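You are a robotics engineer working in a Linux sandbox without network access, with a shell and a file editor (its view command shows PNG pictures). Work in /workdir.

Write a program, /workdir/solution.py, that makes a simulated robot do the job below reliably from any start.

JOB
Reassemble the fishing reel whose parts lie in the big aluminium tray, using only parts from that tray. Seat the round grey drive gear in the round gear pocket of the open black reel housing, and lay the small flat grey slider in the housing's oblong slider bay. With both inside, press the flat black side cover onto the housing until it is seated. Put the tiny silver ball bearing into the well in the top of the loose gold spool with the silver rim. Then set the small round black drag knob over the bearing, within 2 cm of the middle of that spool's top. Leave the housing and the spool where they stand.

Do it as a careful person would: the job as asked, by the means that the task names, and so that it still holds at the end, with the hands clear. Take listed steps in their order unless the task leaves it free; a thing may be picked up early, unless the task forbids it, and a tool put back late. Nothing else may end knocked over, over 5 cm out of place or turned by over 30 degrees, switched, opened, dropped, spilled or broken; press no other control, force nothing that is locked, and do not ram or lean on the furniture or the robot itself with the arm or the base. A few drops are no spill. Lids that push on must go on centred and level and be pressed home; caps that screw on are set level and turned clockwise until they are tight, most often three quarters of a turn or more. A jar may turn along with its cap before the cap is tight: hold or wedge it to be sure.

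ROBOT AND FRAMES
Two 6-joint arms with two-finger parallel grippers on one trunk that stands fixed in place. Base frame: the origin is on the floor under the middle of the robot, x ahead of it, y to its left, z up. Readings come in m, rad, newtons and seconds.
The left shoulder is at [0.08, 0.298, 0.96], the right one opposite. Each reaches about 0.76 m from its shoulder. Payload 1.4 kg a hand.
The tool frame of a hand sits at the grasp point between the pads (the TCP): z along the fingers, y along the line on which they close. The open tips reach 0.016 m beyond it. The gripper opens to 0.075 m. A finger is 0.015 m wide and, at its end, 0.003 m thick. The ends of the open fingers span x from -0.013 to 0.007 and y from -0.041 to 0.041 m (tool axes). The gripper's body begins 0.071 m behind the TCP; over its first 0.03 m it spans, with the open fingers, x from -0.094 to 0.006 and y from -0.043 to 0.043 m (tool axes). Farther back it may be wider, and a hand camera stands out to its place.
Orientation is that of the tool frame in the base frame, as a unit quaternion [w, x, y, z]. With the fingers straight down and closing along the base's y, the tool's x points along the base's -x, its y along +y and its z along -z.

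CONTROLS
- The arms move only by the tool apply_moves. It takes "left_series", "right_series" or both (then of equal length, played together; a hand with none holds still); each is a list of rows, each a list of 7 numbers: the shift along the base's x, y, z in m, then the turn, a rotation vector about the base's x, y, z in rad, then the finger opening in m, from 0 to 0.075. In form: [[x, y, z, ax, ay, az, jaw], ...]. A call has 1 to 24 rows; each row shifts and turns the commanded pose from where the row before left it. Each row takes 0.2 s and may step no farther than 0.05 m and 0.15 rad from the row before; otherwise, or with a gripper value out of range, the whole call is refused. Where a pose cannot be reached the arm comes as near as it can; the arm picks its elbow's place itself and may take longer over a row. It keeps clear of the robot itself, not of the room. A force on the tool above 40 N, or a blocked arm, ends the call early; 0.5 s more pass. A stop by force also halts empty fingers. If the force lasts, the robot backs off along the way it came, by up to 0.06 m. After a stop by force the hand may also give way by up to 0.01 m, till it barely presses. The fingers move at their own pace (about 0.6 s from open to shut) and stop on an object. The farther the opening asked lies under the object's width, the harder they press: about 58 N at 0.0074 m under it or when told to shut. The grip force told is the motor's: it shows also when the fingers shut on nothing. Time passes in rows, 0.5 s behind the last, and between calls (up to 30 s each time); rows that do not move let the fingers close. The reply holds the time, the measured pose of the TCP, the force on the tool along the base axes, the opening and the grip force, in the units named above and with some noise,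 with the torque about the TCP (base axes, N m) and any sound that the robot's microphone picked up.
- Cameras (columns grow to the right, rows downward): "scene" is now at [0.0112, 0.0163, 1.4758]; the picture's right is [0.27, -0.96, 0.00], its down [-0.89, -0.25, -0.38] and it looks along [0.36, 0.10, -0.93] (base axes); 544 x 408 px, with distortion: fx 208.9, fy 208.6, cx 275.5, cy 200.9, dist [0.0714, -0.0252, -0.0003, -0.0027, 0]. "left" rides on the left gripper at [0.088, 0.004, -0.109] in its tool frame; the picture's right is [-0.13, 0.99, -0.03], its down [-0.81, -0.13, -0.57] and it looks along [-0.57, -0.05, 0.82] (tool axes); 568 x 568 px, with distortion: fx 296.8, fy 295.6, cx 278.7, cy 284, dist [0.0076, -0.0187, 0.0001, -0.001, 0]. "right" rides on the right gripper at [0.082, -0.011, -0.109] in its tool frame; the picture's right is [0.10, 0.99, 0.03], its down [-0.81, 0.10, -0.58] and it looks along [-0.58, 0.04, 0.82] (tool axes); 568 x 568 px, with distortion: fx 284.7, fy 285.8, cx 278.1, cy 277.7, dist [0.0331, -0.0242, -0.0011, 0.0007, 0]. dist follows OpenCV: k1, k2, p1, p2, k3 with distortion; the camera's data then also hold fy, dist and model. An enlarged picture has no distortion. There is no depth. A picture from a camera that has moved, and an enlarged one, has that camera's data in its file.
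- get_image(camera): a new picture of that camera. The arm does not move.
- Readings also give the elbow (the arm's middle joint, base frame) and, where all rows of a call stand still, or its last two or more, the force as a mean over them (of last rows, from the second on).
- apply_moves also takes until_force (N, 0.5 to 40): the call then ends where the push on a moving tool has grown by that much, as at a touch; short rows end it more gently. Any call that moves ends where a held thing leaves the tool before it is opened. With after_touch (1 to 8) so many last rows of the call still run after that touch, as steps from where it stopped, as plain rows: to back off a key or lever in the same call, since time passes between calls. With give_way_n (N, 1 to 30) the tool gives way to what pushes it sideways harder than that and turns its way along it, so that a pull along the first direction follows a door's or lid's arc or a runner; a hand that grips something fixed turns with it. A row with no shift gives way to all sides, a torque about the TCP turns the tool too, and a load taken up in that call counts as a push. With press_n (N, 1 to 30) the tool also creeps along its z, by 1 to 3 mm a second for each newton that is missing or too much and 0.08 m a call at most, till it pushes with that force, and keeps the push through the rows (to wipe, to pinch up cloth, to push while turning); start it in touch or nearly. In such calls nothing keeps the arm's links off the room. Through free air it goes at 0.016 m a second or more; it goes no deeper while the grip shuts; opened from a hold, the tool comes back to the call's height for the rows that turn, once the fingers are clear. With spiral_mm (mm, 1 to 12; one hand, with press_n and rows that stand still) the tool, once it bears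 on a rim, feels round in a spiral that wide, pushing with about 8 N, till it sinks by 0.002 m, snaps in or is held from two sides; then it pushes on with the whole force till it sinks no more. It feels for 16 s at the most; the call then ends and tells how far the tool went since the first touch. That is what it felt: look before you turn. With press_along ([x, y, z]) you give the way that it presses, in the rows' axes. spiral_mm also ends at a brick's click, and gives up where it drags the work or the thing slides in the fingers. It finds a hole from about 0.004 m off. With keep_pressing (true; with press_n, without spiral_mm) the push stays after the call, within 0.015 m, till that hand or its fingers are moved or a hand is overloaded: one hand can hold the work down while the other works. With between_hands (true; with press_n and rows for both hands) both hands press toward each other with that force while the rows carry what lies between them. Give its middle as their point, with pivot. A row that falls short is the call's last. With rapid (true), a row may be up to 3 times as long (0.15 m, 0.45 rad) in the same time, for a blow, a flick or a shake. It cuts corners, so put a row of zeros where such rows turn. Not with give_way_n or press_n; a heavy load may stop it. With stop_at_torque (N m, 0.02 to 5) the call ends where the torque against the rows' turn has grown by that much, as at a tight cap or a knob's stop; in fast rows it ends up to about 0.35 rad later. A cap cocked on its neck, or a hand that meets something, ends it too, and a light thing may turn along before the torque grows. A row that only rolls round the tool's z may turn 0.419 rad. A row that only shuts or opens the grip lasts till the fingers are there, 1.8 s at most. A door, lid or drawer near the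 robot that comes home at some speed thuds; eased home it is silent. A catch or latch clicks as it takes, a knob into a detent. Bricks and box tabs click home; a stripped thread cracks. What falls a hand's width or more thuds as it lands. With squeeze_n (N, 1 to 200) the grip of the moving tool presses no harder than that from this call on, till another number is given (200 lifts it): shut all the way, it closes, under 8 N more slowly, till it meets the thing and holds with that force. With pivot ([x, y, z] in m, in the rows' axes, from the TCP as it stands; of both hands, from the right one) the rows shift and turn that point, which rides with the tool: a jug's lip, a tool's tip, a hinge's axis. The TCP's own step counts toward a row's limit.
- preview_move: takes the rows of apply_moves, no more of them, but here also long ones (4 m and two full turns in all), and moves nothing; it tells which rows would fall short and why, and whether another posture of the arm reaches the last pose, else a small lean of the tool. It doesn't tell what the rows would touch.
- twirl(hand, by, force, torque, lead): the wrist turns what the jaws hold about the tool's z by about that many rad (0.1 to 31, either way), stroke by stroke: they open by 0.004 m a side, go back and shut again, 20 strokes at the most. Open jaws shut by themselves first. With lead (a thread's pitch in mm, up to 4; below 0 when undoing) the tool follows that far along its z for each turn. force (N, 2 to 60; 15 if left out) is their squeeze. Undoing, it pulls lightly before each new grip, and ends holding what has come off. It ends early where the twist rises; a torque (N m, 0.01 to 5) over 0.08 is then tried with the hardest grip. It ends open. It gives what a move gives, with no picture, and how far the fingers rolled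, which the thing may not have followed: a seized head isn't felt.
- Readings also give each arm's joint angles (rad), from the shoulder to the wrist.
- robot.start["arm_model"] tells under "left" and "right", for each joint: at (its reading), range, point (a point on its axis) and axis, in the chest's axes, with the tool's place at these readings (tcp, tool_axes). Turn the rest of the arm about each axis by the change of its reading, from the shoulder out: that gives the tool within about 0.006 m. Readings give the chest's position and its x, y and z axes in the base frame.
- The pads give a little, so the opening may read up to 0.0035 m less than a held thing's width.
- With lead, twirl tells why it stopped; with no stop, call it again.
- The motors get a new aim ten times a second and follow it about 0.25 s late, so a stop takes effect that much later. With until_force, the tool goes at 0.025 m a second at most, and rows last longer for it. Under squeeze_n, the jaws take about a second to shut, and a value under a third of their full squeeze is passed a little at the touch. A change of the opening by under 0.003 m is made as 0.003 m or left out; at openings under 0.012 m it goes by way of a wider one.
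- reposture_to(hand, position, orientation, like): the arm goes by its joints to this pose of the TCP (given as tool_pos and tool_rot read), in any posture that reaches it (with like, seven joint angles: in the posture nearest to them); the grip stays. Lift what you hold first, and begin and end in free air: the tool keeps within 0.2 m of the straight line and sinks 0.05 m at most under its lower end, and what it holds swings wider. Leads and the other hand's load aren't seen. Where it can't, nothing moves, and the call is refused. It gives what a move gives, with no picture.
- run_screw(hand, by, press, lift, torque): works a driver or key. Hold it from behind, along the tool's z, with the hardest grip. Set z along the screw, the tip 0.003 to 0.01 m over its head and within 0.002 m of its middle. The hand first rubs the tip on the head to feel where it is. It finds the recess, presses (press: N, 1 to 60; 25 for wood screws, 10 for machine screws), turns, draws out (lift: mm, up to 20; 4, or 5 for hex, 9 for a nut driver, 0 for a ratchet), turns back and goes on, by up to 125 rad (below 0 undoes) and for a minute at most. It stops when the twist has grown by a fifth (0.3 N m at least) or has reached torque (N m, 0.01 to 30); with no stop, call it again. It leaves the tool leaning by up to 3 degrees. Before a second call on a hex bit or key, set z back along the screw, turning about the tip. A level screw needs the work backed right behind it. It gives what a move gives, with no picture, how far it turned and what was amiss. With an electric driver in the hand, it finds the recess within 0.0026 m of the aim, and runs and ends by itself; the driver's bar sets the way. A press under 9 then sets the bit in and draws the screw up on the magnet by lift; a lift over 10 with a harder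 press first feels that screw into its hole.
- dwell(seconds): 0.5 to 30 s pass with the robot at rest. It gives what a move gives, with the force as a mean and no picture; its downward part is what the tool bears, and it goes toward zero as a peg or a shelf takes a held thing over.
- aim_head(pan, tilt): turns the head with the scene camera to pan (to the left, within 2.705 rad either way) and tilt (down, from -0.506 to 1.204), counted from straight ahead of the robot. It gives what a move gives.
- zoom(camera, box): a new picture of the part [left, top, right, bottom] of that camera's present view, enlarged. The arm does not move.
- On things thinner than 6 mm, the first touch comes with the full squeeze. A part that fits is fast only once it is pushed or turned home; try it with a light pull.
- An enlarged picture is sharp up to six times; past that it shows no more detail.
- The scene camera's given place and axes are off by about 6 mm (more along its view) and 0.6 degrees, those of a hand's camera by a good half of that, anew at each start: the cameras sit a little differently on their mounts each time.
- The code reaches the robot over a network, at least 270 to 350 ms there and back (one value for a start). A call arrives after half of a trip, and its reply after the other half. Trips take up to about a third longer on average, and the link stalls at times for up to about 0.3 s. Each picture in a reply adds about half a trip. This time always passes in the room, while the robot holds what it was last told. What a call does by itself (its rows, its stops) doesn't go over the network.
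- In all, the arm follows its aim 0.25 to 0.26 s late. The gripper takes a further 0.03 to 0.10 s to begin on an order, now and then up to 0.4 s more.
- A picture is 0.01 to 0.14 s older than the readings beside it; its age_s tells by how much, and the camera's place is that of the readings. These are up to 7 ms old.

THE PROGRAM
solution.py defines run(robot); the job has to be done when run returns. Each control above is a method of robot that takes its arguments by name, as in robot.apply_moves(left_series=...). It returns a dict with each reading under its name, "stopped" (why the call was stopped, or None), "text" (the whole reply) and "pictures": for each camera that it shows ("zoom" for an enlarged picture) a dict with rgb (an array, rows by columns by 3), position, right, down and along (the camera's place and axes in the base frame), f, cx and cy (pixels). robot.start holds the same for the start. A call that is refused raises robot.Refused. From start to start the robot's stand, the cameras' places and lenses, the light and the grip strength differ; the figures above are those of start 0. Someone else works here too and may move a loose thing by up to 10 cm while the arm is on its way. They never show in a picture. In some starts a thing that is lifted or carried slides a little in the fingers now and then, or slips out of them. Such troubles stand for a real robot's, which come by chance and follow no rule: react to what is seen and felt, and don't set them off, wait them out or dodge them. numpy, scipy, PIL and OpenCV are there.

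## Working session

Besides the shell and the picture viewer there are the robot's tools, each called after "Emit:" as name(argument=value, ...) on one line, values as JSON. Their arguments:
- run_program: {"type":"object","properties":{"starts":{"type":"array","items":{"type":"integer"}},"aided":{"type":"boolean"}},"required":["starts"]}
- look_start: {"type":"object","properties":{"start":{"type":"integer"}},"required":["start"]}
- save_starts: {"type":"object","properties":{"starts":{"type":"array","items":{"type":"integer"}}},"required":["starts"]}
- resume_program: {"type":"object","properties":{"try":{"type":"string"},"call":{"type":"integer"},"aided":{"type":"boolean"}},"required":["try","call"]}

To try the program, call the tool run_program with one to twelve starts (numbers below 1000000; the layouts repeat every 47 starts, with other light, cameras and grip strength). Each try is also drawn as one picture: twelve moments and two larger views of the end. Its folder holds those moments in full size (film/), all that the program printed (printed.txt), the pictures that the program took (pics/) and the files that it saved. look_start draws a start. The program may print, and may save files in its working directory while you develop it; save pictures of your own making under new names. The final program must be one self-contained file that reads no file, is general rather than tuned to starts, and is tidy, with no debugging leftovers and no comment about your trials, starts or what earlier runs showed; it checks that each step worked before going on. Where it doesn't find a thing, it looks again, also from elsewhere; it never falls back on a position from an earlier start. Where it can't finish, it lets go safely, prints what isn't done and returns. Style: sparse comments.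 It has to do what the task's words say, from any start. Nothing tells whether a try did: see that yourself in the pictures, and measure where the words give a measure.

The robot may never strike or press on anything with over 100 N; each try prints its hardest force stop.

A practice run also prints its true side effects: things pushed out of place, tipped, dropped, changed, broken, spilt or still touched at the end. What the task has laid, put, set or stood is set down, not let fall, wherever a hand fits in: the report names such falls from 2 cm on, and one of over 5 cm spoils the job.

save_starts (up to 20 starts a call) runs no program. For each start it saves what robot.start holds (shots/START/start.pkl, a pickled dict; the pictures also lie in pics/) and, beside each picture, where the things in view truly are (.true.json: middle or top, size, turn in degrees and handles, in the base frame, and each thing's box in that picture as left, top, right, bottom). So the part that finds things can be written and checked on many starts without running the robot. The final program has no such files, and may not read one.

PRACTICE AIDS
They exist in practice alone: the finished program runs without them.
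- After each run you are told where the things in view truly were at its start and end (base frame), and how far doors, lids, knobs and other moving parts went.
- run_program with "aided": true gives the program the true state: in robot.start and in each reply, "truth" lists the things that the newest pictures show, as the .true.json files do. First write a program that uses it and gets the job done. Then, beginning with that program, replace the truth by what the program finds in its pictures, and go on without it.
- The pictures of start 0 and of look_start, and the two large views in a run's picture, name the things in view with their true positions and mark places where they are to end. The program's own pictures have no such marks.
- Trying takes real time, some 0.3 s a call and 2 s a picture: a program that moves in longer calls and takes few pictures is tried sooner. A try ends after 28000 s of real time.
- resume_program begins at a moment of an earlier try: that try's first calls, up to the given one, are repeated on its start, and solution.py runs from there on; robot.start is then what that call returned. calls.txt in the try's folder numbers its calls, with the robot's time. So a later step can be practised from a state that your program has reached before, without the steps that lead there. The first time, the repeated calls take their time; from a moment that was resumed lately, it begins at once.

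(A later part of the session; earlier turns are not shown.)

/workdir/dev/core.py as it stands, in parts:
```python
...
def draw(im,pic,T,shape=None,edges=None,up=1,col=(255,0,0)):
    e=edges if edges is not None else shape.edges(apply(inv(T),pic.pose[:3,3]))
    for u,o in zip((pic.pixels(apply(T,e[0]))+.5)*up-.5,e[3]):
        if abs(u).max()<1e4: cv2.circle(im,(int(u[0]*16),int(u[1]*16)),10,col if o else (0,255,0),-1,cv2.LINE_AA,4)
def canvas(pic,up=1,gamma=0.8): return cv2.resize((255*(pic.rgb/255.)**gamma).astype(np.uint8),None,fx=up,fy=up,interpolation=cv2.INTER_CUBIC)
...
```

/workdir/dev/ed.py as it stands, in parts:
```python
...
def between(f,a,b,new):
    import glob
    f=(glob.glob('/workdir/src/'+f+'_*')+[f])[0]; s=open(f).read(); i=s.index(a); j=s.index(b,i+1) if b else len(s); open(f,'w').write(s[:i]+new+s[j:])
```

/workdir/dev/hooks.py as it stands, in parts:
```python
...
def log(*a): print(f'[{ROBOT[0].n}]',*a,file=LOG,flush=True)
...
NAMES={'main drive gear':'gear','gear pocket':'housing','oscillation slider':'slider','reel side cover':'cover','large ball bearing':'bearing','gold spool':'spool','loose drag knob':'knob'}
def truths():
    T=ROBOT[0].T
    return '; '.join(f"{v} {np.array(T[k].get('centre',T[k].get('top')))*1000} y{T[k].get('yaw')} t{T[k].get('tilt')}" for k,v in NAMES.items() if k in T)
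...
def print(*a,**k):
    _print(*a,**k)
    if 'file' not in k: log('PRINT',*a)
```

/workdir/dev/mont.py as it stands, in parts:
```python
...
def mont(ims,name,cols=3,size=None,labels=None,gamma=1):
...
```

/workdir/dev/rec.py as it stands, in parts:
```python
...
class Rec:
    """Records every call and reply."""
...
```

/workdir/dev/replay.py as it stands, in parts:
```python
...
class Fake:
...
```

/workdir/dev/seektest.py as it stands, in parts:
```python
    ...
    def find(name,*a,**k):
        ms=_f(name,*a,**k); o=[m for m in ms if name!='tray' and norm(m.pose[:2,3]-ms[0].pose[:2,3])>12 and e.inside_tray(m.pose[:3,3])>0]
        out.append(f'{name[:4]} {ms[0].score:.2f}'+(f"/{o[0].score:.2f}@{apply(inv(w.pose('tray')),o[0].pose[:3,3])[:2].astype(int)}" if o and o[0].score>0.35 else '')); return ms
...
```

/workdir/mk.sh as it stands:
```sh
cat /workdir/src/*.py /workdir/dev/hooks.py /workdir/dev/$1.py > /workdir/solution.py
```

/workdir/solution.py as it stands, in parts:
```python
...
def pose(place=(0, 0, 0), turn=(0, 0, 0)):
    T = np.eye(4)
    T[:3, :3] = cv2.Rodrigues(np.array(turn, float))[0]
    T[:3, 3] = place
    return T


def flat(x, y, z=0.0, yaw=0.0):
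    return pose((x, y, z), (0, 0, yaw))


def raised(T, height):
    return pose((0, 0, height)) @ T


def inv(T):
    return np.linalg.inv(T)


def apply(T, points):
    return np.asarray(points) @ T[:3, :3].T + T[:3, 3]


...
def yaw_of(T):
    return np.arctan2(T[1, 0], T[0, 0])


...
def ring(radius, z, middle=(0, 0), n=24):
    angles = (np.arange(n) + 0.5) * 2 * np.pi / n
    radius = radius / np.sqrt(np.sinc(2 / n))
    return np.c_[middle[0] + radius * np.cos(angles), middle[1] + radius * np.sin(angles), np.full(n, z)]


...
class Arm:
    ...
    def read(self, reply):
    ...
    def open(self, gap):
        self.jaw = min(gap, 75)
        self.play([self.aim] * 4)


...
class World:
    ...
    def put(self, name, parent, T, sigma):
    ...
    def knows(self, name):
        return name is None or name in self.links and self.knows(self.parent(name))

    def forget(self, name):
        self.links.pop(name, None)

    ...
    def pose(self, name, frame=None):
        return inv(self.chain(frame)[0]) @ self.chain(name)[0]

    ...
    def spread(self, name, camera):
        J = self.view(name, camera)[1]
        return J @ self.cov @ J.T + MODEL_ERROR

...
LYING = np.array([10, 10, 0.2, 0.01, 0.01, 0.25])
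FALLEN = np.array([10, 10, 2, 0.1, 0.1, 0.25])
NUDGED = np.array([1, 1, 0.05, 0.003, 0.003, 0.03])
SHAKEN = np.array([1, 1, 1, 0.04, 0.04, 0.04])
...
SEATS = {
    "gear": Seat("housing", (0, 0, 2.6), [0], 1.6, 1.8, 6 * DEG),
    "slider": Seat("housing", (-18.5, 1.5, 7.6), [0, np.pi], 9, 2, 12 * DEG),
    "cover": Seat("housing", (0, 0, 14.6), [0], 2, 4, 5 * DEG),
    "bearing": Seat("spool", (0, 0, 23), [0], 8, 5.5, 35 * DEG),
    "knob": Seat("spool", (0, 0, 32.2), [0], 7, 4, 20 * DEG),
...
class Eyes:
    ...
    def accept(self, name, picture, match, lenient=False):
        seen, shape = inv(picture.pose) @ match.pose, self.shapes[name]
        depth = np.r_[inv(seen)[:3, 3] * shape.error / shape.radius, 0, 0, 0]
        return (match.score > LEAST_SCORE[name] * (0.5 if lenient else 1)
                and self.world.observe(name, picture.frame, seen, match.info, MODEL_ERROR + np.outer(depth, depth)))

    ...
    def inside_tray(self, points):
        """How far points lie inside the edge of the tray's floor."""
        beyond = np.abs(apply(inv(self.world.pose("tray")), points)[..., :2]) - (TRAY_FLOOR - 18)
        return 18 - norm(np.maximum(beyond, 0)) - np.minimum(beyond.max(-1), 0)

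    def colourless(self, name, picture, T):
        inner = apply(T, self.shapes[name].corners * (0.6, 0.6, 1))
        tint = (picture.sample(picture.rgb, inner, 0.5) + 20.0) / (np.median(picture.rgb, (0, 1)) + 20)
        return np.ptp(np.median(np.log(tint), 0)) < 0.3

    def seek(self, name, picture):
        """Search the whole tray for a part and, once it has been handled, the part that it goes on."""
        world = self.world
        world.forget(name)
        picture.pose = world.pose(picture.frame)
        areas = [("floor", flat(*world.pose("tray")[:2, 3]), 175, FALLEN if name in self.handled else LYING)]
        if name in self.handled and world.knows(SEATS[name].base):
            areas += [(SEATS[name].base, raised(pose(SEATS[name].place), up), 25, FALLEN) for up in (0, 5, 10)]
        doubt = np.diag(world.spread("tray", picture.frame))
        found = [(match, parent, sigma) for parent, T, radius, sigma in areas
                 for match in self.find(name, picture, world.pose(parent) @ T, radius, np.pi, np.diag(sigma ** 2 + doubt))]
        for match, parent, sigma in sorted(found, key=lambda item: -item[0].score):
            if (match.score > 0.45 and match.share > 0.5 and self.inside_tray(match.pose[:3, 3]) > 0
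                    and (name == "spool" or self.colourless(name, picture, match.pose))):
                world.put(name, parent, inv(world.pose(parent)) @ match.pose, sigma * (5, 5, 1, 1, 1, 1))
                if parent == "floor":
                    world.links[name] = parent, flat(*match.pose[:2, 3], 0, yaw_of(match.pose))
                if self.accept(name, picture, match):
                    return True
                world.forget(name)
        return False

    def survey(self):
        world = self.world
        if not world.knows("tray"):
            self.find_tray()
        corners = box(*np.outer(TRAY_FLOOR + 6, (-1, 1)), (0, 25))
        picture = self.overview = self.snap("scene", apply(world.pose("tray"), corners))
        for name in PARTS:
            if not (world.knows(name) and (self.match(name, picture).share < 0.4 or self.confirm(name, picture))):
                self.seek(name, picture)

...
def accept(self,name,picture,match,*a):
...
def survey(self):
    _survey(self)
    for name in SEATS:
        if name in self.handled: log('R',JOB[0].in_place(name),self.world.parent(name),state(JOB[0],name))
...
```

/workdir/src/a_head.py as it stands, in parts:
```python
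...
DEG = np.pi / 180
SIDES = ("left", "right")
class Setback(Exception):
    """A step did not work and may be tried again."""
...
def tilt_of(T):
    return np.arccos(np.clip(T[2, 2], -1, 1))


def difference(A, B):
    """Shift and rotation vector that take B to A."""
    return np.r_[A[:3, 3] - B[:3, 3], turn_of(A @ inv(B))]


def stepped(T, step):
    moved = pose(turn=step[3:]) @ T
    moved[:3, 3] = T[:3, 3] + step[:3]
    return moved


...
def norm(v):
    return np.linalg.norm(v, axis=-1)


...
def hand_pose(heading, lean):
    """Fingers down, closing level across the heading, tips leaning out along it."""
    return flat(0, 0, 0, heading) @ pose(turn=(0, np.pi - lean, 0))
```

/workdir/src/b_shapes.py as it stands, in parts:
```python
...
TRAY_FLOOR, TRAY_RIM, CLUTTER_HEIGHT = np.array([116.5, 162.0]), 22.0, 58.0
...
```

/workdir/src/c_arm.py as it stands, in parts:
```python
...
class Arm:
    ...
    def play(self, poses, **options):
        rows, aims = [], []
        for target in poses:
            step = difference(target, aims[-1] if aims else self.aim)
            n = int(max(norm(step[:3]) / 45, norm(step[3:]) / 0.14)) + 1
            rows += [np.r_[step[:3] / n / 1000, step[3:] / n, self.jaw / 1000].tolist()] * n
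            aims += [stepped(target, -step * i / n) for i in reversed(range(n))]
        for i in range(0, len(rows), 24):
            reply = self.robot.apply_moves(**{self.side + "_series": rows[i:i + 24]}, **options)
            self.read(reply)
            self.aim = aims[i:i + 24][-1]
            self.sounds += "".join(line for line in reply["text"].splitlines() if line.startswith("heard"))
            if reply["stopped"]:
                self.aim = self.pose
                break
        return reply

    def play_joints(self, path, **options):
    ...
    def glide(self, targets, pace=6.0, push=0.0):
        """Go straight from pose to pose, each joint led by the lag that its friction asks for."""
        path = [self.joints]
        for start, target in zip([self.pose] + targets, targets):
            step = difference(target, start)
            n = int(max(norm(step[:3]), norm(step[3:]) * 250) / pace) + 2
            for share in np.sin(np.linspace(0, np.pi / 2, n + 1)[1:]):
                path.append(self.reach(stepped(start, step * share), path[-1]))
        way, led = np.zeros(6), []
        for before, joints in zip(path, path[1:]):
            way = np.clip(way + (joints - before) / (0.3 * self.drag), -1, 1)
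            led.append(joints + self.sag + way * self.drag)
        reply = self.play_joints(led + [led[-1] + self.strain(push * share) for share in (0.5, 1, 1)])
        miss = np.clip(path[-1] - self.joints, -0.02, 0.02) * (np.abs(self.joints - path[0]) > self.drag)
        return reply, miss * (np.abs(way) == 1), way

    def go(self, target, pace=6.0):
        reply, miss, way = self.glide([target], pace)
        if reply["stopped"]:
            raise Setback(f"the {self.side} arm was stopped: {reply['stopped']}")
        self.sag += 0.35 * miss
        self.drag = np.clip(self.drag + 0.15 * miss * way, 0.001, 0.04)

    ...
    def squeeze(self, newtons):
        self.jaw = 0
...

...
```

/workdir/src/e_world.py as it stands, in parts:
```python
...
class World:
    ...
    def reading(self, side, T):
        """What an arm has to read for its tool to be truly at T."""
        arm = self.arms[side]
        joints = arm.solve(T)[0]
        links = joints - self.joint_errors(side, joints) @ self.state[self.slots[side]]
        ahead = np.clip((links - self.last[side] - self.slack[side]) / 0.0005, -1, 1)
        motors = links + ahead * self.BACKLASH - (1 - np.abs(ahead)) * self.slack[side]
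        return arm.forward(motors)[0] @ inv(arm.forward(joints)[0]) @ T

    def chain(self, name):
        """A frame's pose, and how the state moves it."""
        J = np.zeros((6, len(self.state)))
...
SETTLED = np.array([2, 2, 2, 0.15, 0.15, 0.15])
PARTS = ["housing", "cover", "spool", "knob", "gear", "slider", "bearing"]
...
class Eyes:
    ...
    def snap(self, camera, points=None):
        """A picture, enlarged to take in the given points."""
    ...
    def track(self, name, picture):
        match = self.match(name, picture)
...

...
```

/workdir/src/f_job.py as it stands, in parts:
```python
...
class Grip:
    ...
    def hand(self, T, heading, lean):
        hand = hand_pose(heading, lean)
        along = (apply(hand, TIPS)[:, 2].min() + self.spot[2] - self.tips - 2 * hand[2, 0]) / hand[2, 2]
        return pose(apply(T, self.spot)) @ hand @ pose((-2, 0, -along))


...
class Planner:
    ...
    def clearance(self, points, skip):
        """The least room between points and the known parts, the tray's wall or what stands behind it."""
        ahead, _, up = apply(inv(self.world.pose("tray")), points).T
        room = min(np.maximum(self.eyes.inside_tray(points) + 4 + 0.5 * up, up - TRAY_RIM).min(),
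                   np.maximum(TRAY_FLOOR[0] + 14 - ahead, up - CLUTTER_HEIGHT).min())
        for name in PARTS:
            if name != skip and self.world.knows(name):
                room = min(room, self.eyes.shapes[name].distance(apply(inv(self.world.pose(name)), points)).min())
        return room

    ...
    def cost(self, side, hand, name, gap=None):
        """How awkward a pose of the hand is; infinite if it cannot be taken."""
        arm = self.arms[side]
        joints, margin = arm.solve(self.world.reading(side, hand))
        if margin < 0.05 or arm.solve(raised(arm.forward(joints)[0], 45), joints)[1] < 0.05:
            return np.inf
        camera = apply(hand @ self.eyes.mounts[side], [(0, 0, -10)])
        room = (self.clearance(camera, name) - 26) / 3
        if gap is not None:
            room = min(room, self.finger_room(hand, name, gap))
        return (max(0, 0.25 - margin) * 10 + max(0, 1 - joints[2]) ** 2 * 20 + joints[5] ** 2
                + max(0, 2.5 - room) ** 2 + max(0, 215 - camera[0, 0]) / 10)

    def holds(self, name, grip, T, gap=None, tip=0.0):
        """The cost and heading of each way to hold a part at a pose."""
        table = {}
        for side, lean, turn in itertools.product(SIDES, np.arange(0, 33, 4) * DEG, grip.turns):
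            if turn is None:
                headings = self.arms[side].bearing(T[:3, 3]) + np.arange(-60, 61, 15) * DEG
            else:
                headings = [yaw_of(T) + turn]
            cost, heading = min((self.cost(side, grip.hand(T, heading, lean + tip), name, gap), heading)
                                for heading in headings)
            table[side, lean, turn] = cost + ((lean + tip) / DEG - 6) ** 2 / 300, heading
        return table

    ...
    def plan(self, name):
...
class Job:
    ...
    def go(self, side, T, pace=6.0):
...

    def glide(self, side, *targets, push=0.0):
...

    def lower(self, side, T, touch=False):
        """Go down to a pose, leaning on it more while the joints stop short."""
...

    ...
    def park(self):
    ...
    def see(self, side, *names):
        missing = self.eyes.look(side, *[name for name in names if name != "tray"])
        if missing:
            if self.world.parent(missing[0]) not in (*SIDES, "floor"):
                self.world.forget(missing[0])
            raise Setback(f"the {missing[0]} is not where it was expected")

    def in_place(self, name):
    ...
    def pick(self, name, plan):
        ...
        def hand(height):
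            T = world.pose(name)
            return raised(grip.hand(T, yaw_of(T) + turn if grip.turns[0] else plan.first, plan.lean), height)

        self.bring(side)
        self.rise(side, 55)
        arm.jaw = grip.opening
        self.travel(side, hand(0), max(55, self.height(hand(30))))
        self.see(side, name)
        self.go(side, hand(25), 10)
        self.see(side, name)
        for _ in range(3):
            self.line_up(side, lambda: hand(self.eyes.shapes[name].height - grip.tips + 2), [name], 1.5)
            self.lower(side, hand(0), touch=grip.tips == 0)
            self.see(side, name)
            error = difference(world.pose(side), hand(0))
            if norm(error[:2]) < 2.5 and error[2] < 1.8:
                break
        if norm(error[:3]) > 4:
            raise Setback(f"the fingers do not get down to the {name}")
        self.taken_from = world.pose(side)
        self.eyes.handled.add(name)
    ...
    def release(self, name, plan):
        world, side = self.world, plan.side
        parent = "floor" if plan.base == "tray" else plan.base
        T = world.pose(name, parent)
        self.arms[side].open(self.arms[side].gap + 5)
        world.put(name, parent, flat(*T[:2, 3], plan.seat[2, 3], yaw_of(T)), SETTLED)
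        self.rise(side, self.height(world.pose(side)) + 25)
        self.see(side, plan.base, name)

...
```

View /workdir/m.png

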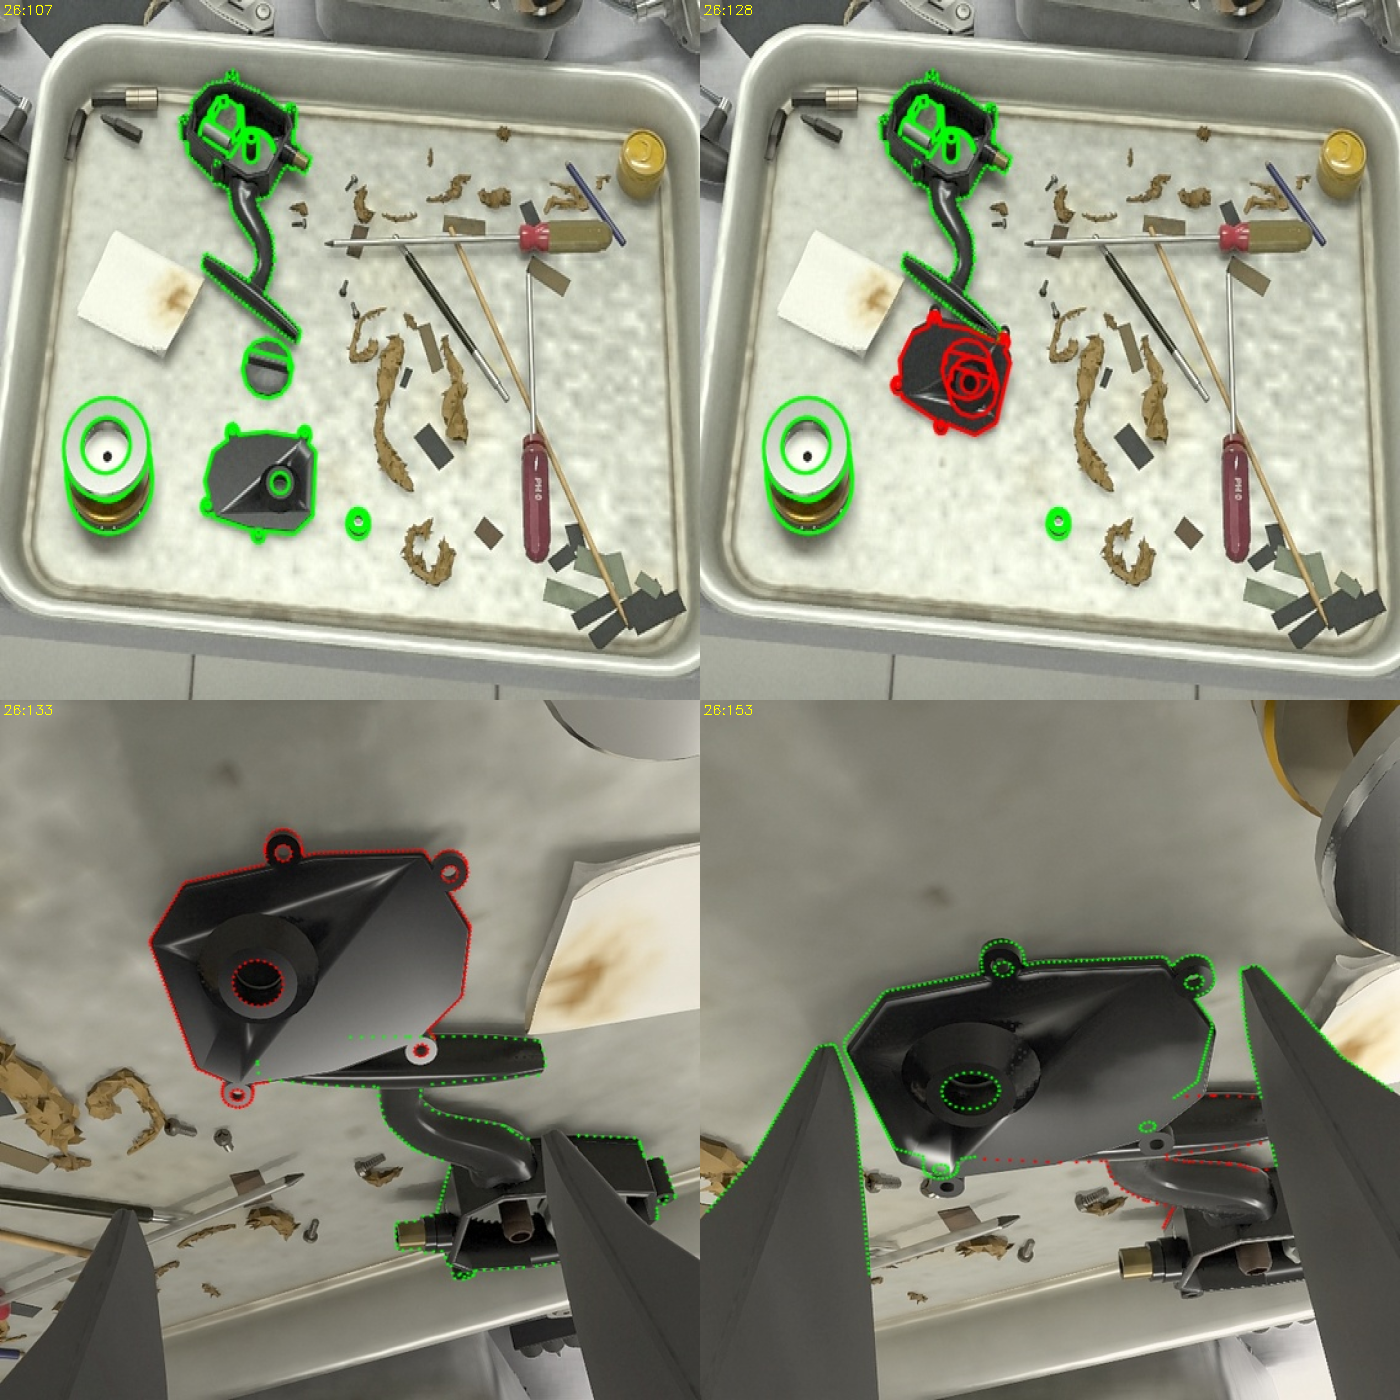

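```bash
cd /workdir && cat dev/replay.py dev/core.py dev/ed.py dev/t_all.py dev/rec.py dev/ov.py; cp -r src /tmp/src_028
```

```text
"""python3 dev/replay.py RUN : replays recorded replies through the present solution.py"""
import sys,glob,os,runpy; sys.path.insert(0,'/workdir/dev')
from rec import load
class End(BaseException): pass
class Fake:
    class Refused(Exception): pass
    def __init__(s,run,upto=10**9):
        s.R=load(sorted(glob.glob('/workdir/runs/'+run+'*'))[-1]); s.start=s.R[0][2]; s.i=0; s.upto=upto
    def __getattr__(s,name):
        def f(**k):
            pic=name in('zoom','get_image')
            if s.i+1>=min(len(s.R),s.upto): raise End
            if pic:
                s.i+=1
                while s.R[s.i][0] not in('zoom','get_image'): s.i+=1
                r=s.R[s.i][2]; p=list(r['pictures'].values())[0]; return {**r,'pictures':{'zoom':p,k['camera']:p}}
            if s.R[s.i+1][0] not in('zoom','get_image'): s.i+=1; s.move=s.R[s.i][2]
            return s.move
        return f
if __name__=='__main__':
    f=Fake(sys.argv[1],int(sys.argv[2]) if len(sys.argv)>2 else 10**9); os.makedirs('/workdir/runs/replay',exist_ok=True); os.chdir('/workdir/runs/replay')
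    try: runpy.run_path('/workdir/solution.py')['run'](f)
    except End: pass
import glob,sys
sys.path.insert(0,'/workdir/dev')
for _f in sorted(glob.glob('/workdir/src/*.py')): exec(compile(open(_f).read(),_f,'exec'))
from rec import load
from mont import mont
from pics import pics
import time,pickle
np.set_printoptions(precision=2,suppress=True,linewidth=200)
def draw(im,pic,T,shape=None,edges=None,up=1,col=(255,0,0)):
    e=edges if edges is not None else shape.edges(apply(inv(T),pic.pose[:3,3]))
    for u,o in zip((pic.pixels(apply(T,e[0]))+.5)*up-.5,e[3]):
        if abs(u).max()<1e4: cv2.circle(im,(int(u[0]*16),int(u[1]*16)),10,col if o else (0,255,0),-1,cv2.LINE_AA,4)
def canvas(pic,up=1,gamma=0.8): return cv2.resize((255*(pic.rgb/255.)**gamma).astype(np.uint8),None,fx=up,fy=up,interpolation=cv2.INTER_CUBIC)
NAMES={'main drive gear':'gear','gear pocket':'housing','oscillation slider':'slider','reel side cover':'cover','large ball bearing':'bearing','gold spool':'spool','loose drag knob':'knob','aluminium work tray':'tray'}
def sub(f,a,b):
    import glob
    f=(glob.glob('/workdir/src/'+f+'_*')+[f])[0]; s=open(f).read(); assert a in s,(f,a); open(f,'w').write(s.replace(a,b))
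def between(f,a,b,new):
    import glob
    f=(glob.glob('/workdir/src/'+f+'_*')+[f])[0]; s=open(f).read(); i=s.index(a); j=s.index(b,i+1) if b else len(s); open(f,'w').write(s[:i]+new+s[j:])
_run=run
def run(robot):
    ROBOT[0]=Rec(robot); _run(ROBOT[0]); log('END',f't={time.time()-T0:.0f}')
import pickle,time,numpy as np
class Rec:
    """Records every call and reply."""
    def __init__(s,robot):
        s._r=robot; s.start=robot.start; s.Refused=robot.Refused; s.f=open('rec.pkl','wb'); s.T={}; s.n=0; s.note('start',{},robot.start)
    def note(s,name,k,r):
        t=r.get('truth') or []
        if isinstance(t,dict): t=t.get('things',[])
        for x in t: s.T[x['name']]=x
        pickle.dump((name,k,dict(r)),s.f); s.f.flush(); s.last=r
    def __getattr__(s,name):
        def f(**k):
            r=getattr(s._r,name)(**k); s.n+=1; s.note(name,k,r); return r
        return f
    def at(s,n): t=s.T[n]; return np.array(t.get('centre',t.get('top')))*1000
def load(path):
    out=[];f=open(path+'/rec.pkl','rb')
    while True:
        try: out.append(pickle.load(f))
        except Exception: return out
"""python3 dev/ov.py RUN 12:30,12:r31 cols size"""
import sys,glob,cv2; sys.path.insert(0,'/workdir/dev')
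from mont import mont
from rec import load
ims=[];R={}; ns=sys.argv[2].split(','); s=None
for n in ns:
    if ':' in n: s,n=n.split(':')
    d=sorted(glob.glob('/workdir/runs/'+sys.argv[1]+(f'_start{s}' if s else '*')))[-1]
    if n[0]=='r':
        if d not in R: R[d]=load(d)
        ims.append(255*(list(R[d][int(n[1:])][2]['pictures'].values())[0]['rgb']/255.)**0.55)
    else: ims.append(cv2.imread(f'{d}/ov/{int(n):04d}.jpg')[...,::-1])
mont(ims,'/workdir/m.png',int(sys.argv[3]) if len(sys.argv)>3 else 3,int(sys.argv[4]) if len(sys.argv)>4 else None,ns)
```

```bash
cd /workdir && cat dev/seektest.py; python3 - <<'E'
from dev.ed import *
sub('e','''FALLEN = np.array([10, 10, 2, 0.1, 0.1, 0.25])
''','''PERCHED = np.array([10, 10, 2, 0.1, 0.1, 0.25])
ASKEW = np.array([10, 10, 4, 0.25, 0.25, 0.25])
''')
between('e','    def seek(self','    def survey(','''    def askew(self, name, picture, T):
        """Matches near T for a part that has come to rest with one side up."""
        corners, matches = self.shapes[name].corners, []
        for turn in ring(0.3, 0, n=6):
            guess = T @ pose(turn=turn)
            guess = raised(guess, apply(T, corners)[:, 2].min() - apply(guess, corners)[:, 2].min())
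            matches += self.find(name, picture, guess, 10, 0.15, np.diag(ASKEW ** 2))[:1]
        return matches

    def seek(self, name, picture):
        """Search the whole tray for a part; once it has been handled it may lie on anything."""
        world = self.world
        world.forget(name)
        picture.pose = world.pose(picture.frame)
        base = SEATS[name].base if name in self.handled and world.knows(SEATS[name].base) else None
        areas = [("floor", flat(*world.pose("tray")[:2, 3]), 175, LYING)]
        areas += [(base, raised(pose(SEATS[name].place), up), 25, PERCHED) for up in (0, 5, 10) if base]
        doubt = np.diag(world.spread("tray", picture.frame))
        found = [(match.score, match, parent, sigma) for parent, T, radius, sigma in areas
                 for match in self.find(name, picture, world.pose(parent) @ T, radius, np.pi, np.diag(sigma ** 2 + doubt))]
        found.sort(key=lambda item: -item[0])
        found += [(match.score - 0.08, match, base, ASKEW) for _, rough, _, _ in found[:3] if base
                  for match in self.askew(name, picture, rough.pose)]
        for score, match, parent, sigma in sorted(found, key=lambda item: -item[0]):
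            if (score > 0.45 and match.share > 0.5 and self.inside_tray(match.pose[:3, 3]) > 0
                    and (name == "spool" or self.colourless(name, picture, match.pose))):
                world.put(name, parent, inv(world.pose(parent)) @ match.pose, sigma * (5, 5, 1, 1, 1, 1))
                if parent == "floor":
                    world.links[name] = parent, flat(*match.pose[:2, 3], 0, yaw_of(match.pose))
                if self.accept(name, picture, match):
                    return True
                world.forget(name)
        return False

''')
E
cat > dev/state.py <<'E'
"""state(run, n): replays the run's own program up to call n and returns its Job, with the present classes swapped in"""
import sys,glob,os,runpy,pickle
sys.path.insert(0,'/workdir/dev')
from replay import Fake,End
def state(run,n,G):
    f=Fake(run,n+1); d=sorted(glob.glob('/workdir/runs/'+run+'*'))[-1]; os.makedirs('/workdir/runs/replay',exist_ok=True); os.chdir('/workdir/runs/replay')
    g={'__name__':'x'}; exec(compile(open(d+'/solution.py').read(),'sol','exec'),g)
    try: g['run'](f)
    except End: pass
    os.chdir('/workdir'); j=g['JOB'][0]
    for o in [j,j.world,j.eyes,j.planner,*j.arms.values(),*j.eyes.shapes.values(),*j.eyes.whole.values(),j.eyes.overview]: o.__class__=G[type(o).__name__]
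    for o in [j.eyes,*j.arms.values()]: o.robot=None
    j.shifts=None
    return j
E
time python3 - <<'E'
from dev.core import *
import dev.core
from dev.state import state
j=state('028_start26',128,vars(dev.core))
pickle.dump(j,open('/tmp/j26.pkl','wb'))
E
```

```text
import sys; sys.path.insert(0,'/workdir')
from dev.core import *
from replay import Fake
import os
for r in sorted(d for a in sys.argv[1:] for d in glob.glob('/workdir/runs/'+a+'*')):
    f=Fake(os.path.basename(r)); j=Job(f); e=j.eyes; w=j.world; out=[]
    _f=e.find
    def find(name,*a,**k):
        ms=_f(name,*a,**k); o=[m for m in ms if name!='tray' and norm(m.pose[:2,3]-ms[0].pose[:2,3])>12 and e.inside_tray(m.pose[:3,3])>0]
        out.append(f'{name[:4]} {ms[0].score:.2f}'+(f"/{o[0].score:.2f}@{apply(inv(w.pose('tray')),o[0].pose[:3,3])[:2].astype(int)}" if o and o[0].score>0.35 else '')); return ms
    e.find=find; t=time.time(); j.park(); e.survey()
    z=[t['foot_top_z'][0]*1000 for t in f.R[f.i][2].get('truth',[]) if 'open reel h' in t['name']]+[0]
    print(r[14:],*out,f"dz {w.pose('floor')[2,3]-z[0]:.0f} t{time.time()-t:.0f}",w.pose('housing','tray')[:2,3].round(1))
Setback: the slider is not where it was expected.
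Setback: the slider is not where it was expected.
Setback: the left camera does not see the parts.
real	1m19.693s
user	1m43.475s
sys	0m0.822s
```

```bash
cd /workdir && rm dev/state.py && cat > dev/late.py <<'E'
"""python3 dev/late.py RUN name call[,call] : seeks a handled part in later pictures of a run"""
import sys; sys.path.insert(0,'/workdir')
from dev.core import *
from replay import Fake
f=Fake(sys.argv[1]); name=sys.argv[2]; j=Job(f); e=j.eyes; w=j.world; j.park(); e.survey(); e.handled.add(name); ims=[]
N={v:k for k,v in NAMES.items()}
_a=e.askew
def askew(n,p,T):
    ms=_a(n,p,T); print('   askew',T[:3,3].round(),[(round(m.score,2),int(tilt_of(m.pose)/DEG)) for m in ms]); return ms
e.askew=askew
for n in map(int,sys.argv[3].split(',')):
    cam=f.R[n][1]['camera']; w.forget(name)
    if cam!='scene':
        j.arms[cam].read([r[2] for r in f.R[:n] if cam+'_tool_pos' in r[2]][-1])
    f.i=n-1; p=e.snap(cam)
    if cam!='scene': print([e.track(x,p) for x in [cam]+PARTS[:4] if w.knows(x)])
    t=time.time(); ok=e.seek(name,p); im=canvas(p)
    tr=[x for r in f.R[:n+1] for x in r[2].get('truth',[]) if x['name']==N[name]][-1:]
    print(n,cam,ok,f't={time.time()-t:.1f}',[(x['centre'],x['yaw'],x['tilt']) for x in tr])
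    if ok:
        T=w.pose(name); print('  ',w.parent(name),T[:3,3],'yaw',yaw_of(T)/DEG,'tilt',tilt_of(T)/DEG,T[:3,2],'z',w.pose(name,'floor')[2,3],'score',e.match(name,p).score); draw(im,p,T,e.shapes[name])
    ims.append(im)
mont(ims,'/workdir/m.png',min(3,len(ims)),None,sys.argv[3].split(','))
E
python3 dev/late.py 028_start26 cover 128,131,133,147,149
```

```text
   askew [452. -19. 754.] [(np.float32(0.86), 17), (np.float32(0.89), 17), (np.float32(0.5), 8), (np.float32(0.35), 7), (np.float32(0.36), 16), (np.float32(0.86), 17)]
   askew [538.  -9. 778.] [(np.float32(0.32), 7), (np.float32(0.29), 19), (np.float32(0.25), 24), (np.float32(0.27), 19), (np.float32(0.27), 19), (np.float32(0.29), 16)]
   askew [541.  -9. 773.] [(np.float32(0.3), 7), (np.float32(0.28), 17), (np.float32(0.36), 19), (np.float32(0.28), 19), (np.float32(0.3), 22), (np.float32(0.31), 14)]
128 scene True t=7.4 [([0.447, -0.003, 0.768], -108.0, 19)]
   housing [452.5  -19.49 756.26] yaw -105.88579513481034 tilt 17.326140281780074 [-0.3  -0.    0.95] z 2.3929621067306925 score 0.87164146
[True, True, True, np.False_]
   askew [440. -12. 753.] [(np.float32(0.77), 18), (np.float32(0.37), 18), (np.float32(0.22), 14), (np.float32(0.38), 14), (np.float32(0.47), 21), (np.float32(0.76), 18)]
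   askew [541.  11. 771.] [(np.float32(0.31), 21), (np.float32(0.26), 13), (np.float32(0.23), 17), (np.float32(0.48), 19), (np.float32(0.53), 22), (np.float32(0.33), 22)]
   askew [545.   2. 774.] [(np.float32(0.33), 19), (np.float32(0.6), 23), (np.float32(0.51), 20), (np.float32(0.38), 18), (np.float32(0.29), 15), (np.float32(0.3), 15)]
131 left True t=8.5 [([0.447, -0.003, 0.768], -108.0, 19)]
   housing [440.42 -10.66 757.88] yaw -106.5160571063136 tilt 18.149038475592516 [-0.31  0.06  0.95] z 7.755842853810464 score 0.76936823
[np.False_, True, np.False_, np.False_]
   askew [438. -11. 759.] [(np.float32(0.86), 18), (np.float32(0.34), 18), (np.float32(0.14), 10), (np.float32(0.18), 16), (np.float32(0.31), 17), (np.float32(0.58), 19)]
   askew [554. -15. 783.] [(np.float32(-0.02), 14), (np.float32(-0.01), 16), (np.float32(-0.01), 20)]
   askew [568. -19. 777.] [(np.float32(0.03), 14), (np.float32(-0.03), 20), (np.float32(-0.05), 22), (np.float32(-0.01), 19)]
133 left True t=8.3 [([0.447, -0.003, 0.768], -108.0, 19)]
   housing [440.02 -11.32 762.33] yaw -106.46280807673156 tilt 18.341457937269727 [-0.31  0.07  0.95] z 6.315211932799116 score 0.8599384
[np.False_, True, np.False_, np.False_]
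   askew [439. -12. 760.] [(np.float32(0.84), 18), (np.float32(0.33), 13), (np.float32(0.06), 18), (np.float32(0.16), 16), (np.float32(0.32), 16), (np.float32(0.7), 17)]
   askew [438. -12. 756.] [(np.float32(0.84), 18), (np.float32(0.36), 15), (np.float32(0.18), 14), (np.float32(0.21), 19), (np.float32(0.33), 16), (np.float32(0.59), 18)]
   askew [554. -10. 783.] [(np.float32(-0.0), 10), (np.float32(0.01), 14), (np.float32(0.08), 19)]
147 left True t=9.0 [([0.447, -0.003, 0.768], -108.0, 19)]
   housing [440.27 -11.48 762.19] yaw -106.33440091658542 tilt 18.54186236329672 [-0.31  0.06  0.95] z 5.724382642112687 score 0.8395304
[np.False_, True, np.False_, np.False_]
   askew [545. -27. 775.] [(np.float32(0.43), 8), (np.float32(0.25), 9), (np.float32(0.18), 19)]
   askew [534. -25. 782.] [(np.float32(0.32), 12), (np.float32(0.42), 6)]
   askew [558. -33. 770.] [(np.float32(0.38), 6), (np.float32(0.24), 9), (np.float32(0.19), 13)]
149 left False t=5.3 [([0.447, -0.003, 0.768], -108.0, 19)]
```

```bash
cd /workdir && python3 - <<'E'
from dev.ed import *
sub('f','''        return pose(apply(T, self.spot)) @ hand @ pose((-2, 0, -along))''','''        return T @ flat(*self.spot, -yaw_of(T)) @ hand @ pose((-2, 0, -along))''')
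sub('f','''"""The least room between points and the known parts, the tray's wall or what stands behind it."""''','''"""The least room between points and the known parts, the tray or what stands behind it."""''')
sub('f','''up - TRAY_RIM).min(),
''','''up - TRAY_RIM).min(), up.min() + 3,
''')
sub('f','''                + max(0, 2.5 - room) ** 2 + max(0, 215 - camera[0, 0]) / 10)''','''                + max(0, 2.5 - room) ** 2 + max(0, 215 - camera[0, 0]) / 10 + 12 * norm(hand[2, :2] + (0.1, 0)) ** 2)''')
sub('f','''            cost, heading = min((self.cost(side, grip.hand(T, heading, lean + tip), name, gap), heading)
                                for heading in headings)
            table[side, lean, turn] = cost + ((lean + tip) / DEG - 6) ** 2 / 300, heading
''','''            table[side, lean, turn] = min((self.cost(side, grip.hand(T, heading, lean + tip), name, gap), heading)
                                          for heading in headings)
''')
sub('f','''        parent = "floor" if plan.base == "tray" else plan.base
''','''        parent, sigma = ("floor", np.minimum(SETTLED, LYING)) if plan.base == "tray" else (plan.base, SETTLED)
''')
sub('f','plan.seat[2, 3], yaw_of(T)), SETTLED)','plan.seat[2, 3], yaw_of(T)), sigma)')
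sub('f','''        self.go(side, hand(25), 10)
        self.see(side, name)
''','''        self.go(side, hand(25), 10)
        self.see(side, name)
        if self.in_place(name) and name != "cover":
            raise Setback(f"on a closer look the {name} is in place")
''')
sub('f','''        if missing:
            if self.world.parent(missing[0]) not in (*SIDES, "floor"):
                self.world.forget(missing[0])
            raise Setback(f"the {missing[0]} is not where it was expected")
''','''        if missing:
            if self.world.parent(missing[0]) not in (*SIDES, "floor"):
                self.eyes.seek(missing[0], self.eyes.snap(side))
            raise Setback(f"the {missing[0]} is not where it was expected")
''')
between('f','                arm = self.arms[side]\n                with suppress','                world.forget(name)\n','''                arm = self.arms[side]
                arm.play([arm.aim] * 3)
                if arm.gap > 2:
                    with suppress(Setback):
                        if norm(difference(self.taken_from, world.pose(side))[:2]) > 5:
                            self.carry(side, name, self.taken_from)
                        self.lower(side, self.taken_from)
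                    arm.open(arm.gap + 6)
''')
sub('c','''        miss = np.clip(path[-1] - self.joints, -0.02, 0.02) * (np.abs(self.joints - path[0]) > self.drag)
        return reply, miss * (np.abs(way) == 1), way
''','''        if reply["stopped"]:
            raise Setback(reply["stopped"])
        miss = np.clip(path[-1] - self.joints, -0.02, 0.02) * (np.abs(self.joints - path[0]) > self.drag)
        return miss * (np.abs(way) == 1), way
''')
sub('c','''        reply, miss, way = self.glide([target], pace)
        if reply["stopped"]:
            raise Setback(f"the {self.side} arm was stopped: {reply['stopped']}")
''','''        miss, way = self.glide([target], pace)
''')
from dev.core import *
print(hand_pose(0,6*DEG), hand_pose(0,30*DEG)[2], 12*norm(hand_pose(0,30*DEG)[2,:2]+(0.1,0))**2, 24**2/300)
E
cat > dev/t_drop.py <<'E'
_run=run
_carry=Job.carry; DROPS={}; RNG=[None]
def carry(self,side,name,T):
    if sys._getframe(1).f_code.co_name=='place' and name not in DROPS:
        rng=RNG[0]; u=DROPS[name]=min(1,rng.uniform(0.3,1.25)); H=self.world.pose(side)
        _carry(self,side,name,stepped(H,difference(T,H)*u)); arm=self.arms[side]
        arm.open(arm.gap+6); arm.squeeze(25); log('DROP',name,round(u,2),truths())
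        raise Setback(f'DROPPED {name} {u:.2f}')
    _carry(self,side,name,T)
Job.carry=carry
def run(robot):
    RNG[0]=np.random.default_rng(int(robot.start['pictures']['scene']['rgb'].sum()))
    ROBOT[0]=Rec(robot); _run(ROBOT[0]); log('END',f't={time.time()-T0:.0f}')
E
sh mk.sh t_drop; python3 dev/replay.py 028_start26 14; grep plan runs/replay/log.txt
```

```text
[[-0.99  0.    0.1   0.  ]
 [ 0.    1.    0.    0.  ]
 [-0.1   0.   -0.99  0.  ]
 [ 0.    0.    0.    1.  ]] [-0.5   0.   -0.87  0.  ] 1.919999999999999 1.92
[8] plan gear t=11
[8]   plan 3.7 right housing [0. 0.] [24.  -0.7 30. ]
```

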